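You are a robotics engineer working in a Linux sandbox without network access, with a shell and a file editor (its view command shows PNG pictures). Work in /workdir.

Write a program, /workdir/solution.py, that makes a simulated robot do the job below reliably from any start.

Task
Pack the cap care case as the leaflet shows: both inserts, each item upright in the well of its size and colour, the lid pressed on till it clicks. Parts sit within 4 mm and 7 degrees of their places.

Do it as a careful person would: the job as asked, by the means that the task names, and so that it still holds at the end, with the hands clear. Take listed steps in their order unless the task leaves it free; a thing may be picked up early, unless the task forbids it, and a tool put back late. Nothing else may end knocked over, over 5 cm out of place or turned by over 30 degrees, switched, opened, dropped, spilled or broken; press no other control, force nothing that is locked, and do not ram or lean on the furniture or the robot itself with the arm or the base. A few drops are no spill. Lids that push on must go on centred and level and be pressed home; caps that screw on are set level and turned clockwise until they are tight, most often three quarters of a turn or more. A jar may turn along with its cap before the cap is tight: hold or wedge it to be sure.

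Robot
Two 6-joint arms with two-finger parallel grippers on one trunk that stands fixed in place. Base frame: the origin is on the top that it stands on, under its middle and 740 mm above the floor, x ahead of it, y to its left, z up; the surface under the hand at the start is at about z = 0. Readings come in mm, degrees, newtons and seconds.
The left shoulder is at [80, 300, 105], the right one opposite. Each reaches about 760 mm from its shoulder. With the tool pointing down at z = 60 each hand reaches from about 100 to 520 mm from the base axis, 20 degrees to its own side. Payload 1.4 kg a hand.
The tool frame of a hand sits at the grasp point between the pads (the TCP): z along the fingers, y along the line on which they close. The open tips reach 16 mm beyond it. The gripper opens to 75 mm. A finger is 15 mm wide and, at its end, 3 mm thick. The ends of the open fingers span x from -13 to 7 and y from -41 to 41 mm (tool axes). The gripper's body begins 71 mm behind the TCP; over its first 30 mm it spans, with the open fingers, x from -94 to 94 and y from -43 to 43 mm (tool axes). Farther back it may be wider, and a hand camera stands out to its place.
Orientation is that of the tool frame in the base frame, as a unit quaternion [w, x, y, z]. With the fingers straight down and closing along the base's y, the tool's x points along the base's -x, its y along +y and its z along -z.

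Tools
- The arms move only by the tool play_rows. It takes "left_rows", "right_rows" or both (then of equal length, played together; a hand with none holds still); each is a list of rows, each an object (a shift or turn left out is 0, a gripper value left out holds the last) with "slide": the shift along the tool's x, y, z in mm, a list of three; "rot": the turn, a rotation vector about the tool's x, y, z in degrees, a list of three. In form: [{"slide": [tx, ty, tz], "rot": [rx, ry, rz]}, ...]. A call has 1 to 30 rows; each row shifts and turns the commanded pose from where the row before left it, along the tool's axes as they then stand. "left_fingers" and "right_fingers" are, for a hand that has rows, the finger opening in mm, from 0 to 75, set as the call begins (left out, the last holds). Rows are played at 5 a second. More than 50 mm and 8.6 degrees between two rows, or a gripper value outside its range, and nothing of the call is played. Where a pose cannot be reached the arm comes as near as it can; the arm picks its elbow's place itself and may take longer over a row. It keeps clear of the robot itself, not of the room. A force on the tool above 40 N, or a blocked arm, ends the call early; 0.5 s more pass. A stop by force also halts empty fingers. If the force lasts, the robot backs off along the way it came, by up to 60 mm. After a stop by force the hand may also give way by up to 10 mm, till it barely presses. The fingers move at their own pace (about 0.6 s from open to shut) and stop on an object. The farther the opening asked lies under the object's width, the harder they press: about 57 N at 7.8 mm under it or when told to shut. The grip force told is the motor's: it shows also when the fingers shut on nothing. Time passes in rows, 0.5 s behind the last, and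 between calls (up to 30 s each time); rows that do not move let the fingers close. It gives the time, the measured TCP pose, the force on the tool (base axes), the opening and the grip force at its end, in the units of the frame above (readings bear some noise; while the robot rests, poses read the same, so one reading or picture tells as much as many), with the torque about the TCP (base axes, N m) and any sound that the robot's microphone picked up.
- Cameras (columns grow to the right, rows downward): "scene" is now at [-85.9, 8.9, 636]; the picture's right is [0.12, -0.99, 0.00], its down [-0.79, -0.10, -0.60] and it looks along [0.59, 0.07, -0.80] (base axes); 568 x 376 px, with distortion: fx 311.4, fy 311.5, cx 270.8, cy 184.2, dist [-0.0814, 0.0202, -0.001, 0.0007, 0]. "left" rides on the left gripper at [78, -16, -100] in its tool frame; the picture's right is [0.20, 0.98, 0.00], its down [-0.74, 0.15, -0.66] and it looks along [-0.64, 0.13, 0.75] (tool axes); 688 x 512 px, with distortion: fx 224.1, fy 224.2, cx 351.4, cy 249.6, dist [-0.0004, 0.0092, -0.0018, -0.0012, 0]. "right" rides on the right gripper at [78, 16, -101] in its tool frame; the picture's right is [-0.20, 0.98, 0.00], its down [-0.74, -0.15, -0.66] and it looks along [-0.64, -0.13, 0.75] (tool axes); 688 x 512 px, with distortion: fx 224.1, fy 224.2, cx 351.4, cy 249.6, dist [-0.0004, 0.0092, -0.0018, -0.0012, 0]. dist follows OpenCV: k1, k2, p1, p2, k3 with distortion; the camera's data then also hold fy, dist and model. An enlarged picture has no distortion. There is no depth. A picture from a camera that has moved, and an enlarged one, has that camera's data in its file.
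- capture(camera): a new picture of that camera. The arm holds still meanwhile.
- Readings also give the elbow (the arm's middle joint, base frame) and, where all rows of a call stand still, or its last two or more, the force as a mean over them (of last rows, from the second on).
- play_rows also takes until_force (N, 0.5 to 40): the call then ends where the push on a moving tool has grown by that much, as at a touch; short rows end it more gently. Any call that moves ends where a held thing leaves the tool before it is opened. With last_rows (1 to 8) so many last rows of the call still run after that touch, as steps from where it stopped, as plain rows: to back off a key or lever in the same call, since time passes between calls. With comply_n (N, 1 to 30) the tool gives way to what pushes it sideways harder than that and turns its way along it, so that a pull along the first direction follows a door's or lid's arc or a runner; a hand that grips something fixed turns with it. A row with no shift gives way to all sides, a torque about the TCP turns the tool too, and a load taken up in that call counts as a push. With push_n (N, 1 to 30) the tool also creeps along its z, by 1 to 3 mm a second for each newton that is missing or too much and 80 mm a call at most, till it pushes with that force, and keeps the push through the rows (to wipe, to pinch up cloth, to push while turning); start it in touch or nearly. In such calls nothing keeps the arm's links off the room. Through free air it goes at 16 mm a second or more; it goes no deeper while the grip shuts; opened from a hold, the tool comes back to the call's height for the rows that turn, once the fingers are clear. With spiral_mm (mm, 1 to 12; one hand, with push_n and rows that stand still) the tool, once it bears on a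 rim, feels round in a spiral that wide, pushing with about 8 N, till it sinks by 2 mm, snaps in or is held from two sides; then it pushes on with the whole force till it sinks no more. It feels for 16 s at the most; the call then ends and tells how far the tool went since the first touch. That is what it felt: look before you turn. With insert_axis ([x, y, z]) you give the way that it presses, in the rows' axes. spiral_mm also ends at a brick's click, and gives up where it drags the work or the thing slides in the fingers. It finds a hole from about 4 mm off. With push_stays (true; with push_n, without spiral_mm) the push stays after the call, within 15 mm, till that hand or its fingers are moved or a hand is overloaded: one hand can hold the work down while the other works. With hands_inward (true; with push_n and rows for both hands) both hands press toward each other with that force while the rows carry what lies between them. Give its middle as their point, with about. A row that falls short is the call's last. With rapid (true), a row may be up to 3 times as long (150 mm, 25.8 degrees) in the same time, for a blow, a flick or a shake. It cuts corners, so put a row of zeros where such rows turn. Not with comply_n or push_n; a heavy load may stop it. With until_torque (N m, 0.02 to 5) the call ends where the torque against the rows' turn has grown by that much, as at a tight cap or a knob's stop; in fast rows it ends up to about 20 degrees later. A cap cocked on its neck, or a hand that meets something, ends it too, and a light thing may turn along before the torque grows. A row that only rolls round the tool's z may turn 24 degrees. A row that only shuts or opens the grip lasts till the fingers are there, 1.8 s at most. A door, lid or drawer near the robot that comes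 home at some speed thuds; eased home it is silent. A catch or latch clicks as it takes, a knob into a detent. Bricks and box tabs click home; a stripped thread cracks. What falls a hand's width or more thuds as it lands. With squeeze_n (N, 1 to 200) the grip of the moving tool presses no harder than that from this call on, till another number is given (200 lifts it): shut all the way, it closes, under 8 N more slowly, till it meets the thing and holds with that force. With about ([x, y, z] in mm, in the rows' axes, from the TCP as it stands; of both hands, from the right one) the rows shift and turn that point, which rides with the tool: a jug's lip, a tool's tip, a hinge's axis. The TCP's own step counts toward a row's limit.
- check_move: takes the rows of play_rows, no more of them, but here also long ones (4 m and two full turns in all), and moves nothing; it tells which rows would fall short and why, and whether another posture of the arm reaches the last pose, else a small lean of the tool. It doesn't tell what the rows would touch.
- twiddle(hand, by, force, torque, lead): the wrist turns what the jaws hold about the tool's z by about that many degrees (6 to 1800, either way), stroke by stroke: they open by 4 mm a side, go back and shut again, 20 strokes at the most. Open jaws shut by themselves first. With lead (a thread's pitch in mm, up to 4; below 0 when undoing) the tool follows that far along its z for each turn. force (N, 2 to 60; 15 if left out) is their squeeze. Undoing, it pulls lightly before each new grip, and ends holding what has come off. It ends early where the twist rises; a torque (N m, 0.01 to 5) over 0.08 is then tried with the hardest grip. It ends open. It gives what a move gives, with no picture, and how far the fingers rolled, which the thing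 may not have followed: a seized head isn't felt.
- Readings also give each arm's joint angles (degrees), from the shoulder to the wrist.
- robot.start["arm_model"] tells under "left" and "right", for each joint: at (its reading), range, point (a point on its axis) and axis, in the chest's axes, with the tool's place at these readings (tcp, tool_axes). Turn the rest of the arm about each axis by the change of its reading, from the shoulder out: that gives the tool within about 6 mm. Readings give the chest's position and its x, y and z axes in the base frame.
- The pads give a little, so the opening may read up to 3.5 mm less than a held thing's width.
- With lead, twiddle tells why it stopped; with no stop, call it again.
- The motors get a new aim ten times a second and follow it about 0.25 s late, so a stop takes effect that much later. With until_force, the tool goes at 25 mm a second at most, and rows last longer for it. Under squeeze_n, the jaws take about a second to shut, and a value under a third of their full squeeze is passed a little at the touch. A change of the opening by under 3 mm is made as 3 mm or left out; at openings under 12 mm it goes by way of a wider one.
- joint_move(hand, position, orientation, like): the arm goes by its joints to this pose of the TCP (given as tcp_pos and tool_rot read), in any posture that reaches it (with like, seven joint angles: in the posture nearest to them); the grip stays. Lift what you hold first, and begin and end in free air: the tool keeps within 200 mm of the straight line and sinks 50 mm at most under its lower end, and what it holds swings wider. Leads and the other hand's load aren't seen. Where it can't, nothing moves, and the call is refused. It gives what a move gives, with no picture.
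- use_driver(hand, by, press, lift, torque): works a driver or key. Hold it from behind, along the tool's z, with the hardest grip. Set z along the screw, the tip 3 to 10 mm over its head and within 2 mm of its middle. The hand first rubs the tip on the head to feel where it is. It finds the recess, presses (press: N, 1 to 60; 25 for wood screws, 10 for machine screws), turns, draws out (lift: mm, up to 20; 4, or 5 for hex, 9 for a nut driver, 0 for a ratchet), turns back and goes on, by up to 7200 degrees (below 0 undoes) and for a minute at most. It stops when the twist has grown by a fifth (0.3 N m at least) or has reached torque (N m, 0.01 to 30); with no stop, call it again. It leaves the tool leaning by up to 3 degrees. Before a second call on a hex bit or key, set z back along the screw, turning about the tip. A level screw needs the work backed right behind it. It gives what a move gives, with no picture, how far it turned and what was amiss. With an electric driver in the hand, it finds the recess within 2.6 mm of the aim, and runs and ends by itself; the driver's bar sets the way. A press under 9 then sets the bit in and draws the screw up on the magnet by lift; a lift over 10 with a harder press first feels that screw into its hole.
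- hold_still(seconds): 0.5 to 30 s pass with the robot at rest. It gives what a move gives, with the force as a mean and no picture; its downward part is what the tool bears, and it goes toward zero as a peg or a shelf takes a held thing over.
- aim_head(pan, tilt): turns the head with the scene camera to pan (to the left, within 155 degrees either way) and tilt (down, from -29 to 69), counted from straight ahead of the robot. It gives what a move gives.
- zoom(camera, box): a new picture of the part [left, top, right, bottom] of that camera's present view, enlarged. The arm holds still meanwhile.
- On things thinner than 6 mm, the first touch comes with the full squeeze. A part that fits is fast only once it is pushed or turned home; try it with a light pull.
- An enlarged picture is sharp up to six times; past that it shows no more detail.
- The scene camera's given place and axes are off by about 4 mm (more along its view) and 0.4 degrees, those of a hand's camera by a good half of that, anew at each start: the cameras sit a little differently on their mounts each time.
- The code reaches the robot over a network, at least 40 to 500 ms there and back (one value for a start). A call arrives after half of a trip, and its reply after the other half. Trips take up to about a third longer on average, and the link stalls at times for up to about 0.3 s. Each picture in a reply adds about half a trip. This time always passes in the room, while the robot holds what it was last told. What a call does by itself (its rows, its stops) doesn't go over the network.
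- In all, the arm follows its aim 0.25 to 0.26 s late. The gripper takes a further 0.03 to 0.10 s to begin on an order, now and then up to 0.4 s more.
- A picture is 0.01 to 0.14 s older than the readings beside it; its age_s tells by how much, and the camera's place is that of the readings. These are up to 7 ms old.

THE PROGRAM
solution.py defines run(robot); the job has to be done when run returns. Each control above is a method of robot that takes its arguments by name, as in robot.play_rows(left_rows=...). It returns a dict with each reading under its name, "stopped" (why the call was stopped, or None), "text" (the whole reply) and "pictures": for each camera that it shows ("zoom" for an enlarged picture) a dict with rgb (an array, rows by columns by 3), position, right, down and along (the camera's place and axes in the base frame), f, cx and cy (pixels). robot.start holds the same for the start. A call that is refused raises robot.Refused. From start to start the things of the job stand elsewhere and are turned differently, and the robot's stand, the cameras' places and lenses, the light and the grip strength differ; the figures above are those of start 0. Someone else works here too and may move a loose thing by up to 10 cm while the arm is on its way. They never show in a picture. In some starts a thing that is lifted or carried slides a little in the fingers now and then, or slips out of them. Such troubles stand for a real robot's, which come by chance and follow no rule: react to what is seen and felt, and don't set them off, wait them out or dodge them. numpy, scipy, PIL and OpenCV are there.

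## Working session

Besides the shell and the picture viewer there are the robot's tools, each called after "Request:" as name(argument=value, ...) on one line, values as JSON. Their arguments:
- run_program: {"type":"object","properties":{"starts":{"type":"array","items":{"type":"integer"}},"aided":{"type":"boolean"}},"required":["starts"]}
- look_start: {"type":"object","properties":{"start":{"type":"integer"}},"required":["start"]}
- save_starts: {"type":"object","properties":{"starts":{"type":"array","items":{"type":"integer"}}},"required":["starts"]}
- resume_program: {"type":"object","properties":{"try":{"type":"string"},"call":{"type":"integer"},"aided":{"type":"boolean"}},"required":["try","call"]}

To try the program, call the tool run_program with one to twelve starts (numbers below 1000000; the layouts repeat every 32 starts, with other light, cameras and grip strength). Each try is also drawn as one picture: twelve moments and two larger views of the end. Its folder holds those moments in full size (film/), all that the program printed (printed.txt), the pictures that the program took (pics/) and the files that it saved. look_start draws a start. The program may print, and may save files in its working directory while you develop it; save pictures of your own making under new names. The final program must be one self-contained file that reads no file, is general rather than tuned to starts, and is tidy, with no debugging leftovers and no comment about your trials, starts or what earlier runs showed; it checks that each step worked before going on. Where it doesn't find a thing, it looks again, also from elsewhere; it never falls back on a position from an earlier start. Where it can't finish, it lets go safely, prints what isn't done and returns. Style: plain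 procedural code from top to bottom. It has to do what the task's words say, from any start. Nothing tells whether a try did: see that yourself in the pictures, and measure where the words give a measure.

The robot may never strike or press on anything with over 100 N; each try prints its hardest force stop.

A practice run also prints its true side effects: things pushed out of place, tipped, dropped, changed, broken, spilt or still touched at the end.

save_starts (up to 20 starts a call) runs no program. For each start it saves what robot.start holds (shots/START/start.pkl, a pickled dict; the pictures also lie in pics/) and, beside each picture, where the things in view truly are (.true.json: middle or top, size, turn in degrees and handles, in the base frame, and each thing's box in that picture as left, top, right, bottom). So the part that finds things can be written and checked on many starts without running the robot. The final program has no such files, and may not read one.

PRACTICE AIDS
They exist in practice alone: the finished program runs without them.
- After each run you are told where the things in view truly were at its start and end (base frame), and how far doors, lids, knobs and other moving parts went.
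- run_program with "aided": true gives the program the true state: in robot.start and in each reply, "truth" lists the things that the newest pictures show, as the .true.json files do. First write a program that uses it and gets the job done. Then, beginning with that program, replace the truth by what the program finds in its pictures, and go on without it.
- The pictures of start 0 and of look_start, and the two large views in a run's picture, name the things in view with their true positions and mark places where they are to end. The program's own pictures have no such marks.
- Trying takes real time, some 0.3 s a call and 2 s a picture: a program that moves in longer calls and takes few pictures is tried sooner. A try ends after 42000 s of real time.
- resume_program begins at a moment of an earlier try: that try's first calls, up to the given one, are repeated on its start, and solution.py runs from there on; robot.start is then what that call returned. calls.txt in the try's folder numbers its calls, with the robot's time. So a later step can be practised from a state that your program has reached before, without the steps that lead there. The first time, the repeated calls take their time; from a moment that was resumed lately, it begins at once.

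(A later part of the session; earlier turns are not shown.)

View /workdir/pics/m.png

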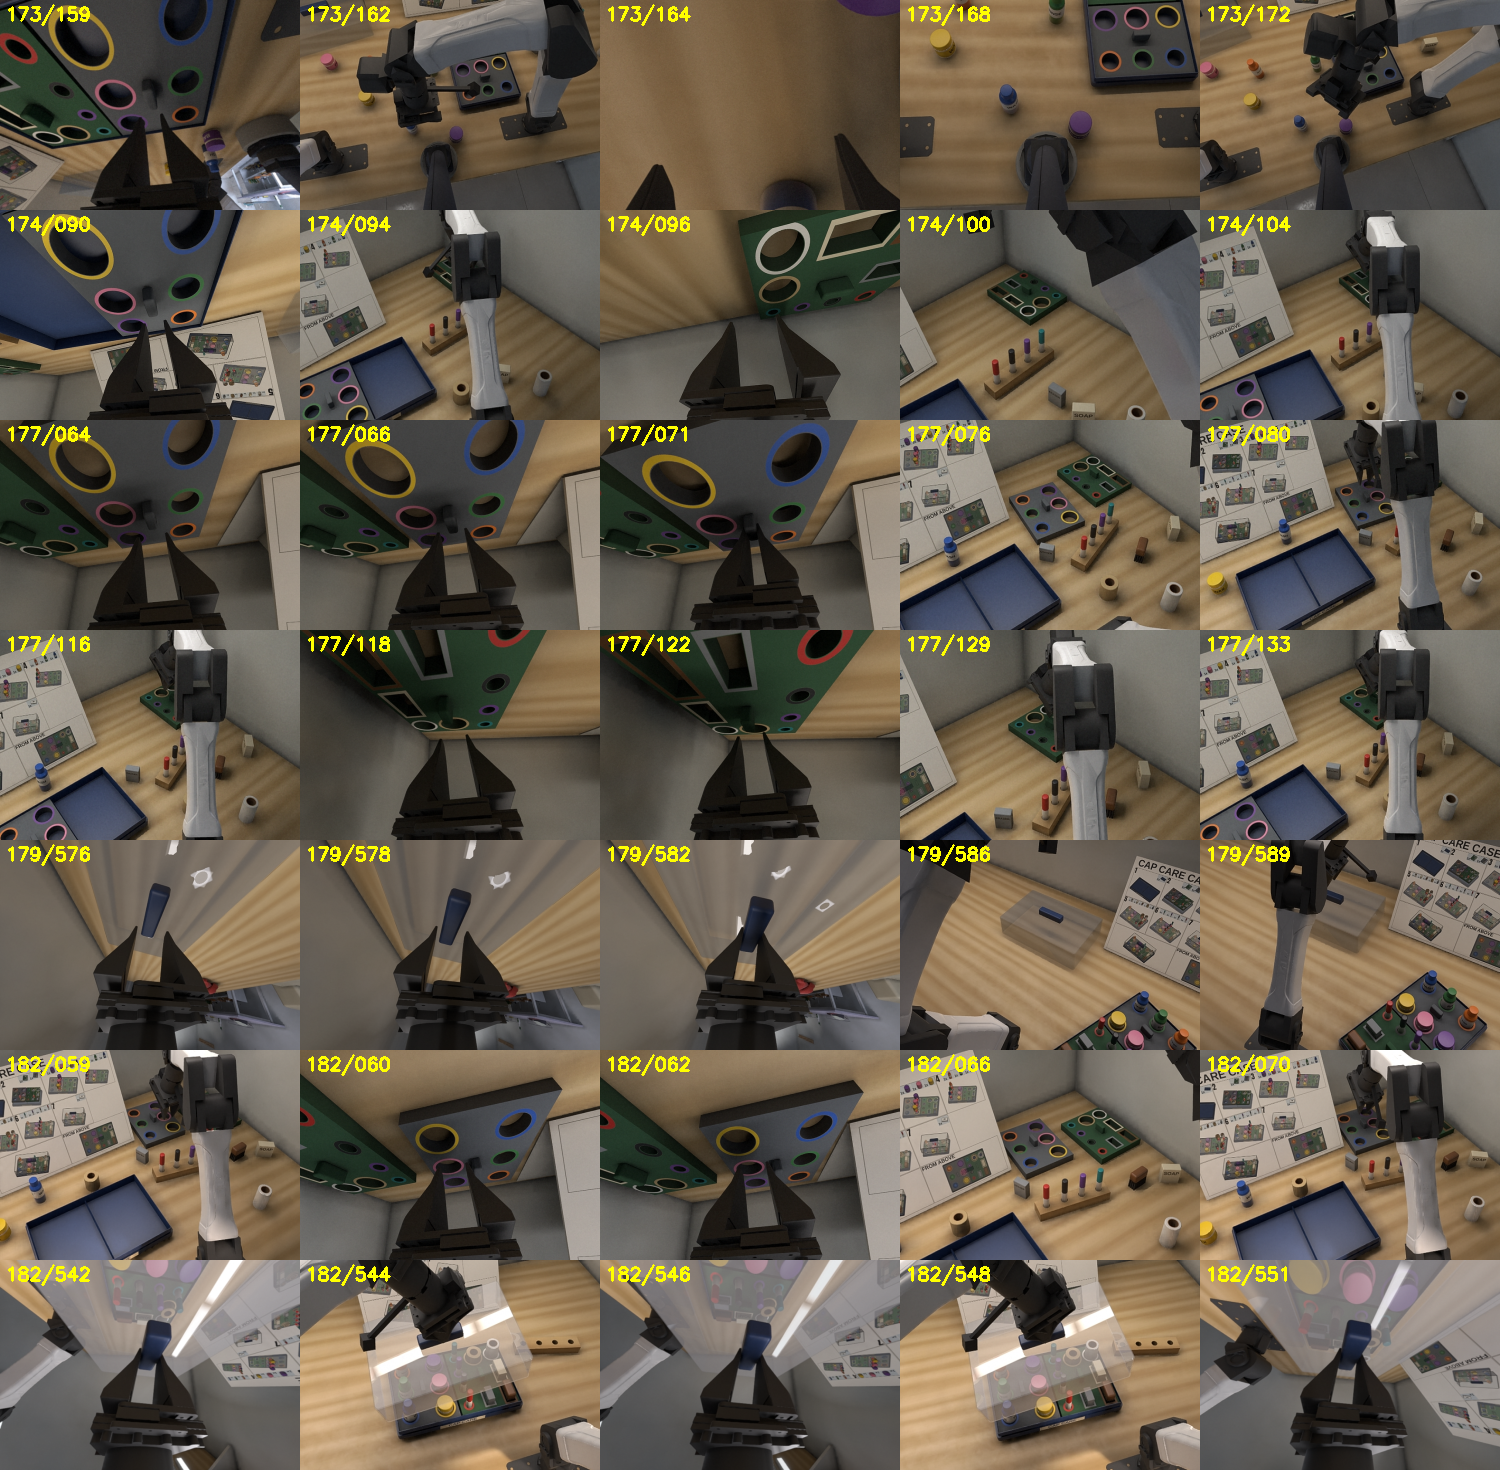

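```bash
cd /workdir && cmp solution.py runs/059_start183/solution.py && cmp solution.py runs/058_start159/solution.py && echo "same file as tried"; grep -nE "^(import|from) |open\(['\"]|truth['\"]" solution.py
```

```text
same file as tried
5:import itertools
6:from types import SimpleNamespace
8:import cv2
9:import numpy as np
10:from scipy.sparse.csgraph import dijkstra
11:from scipy.spatial import ConvexHull
12:from scipy.spatial.transform import Rotation
```

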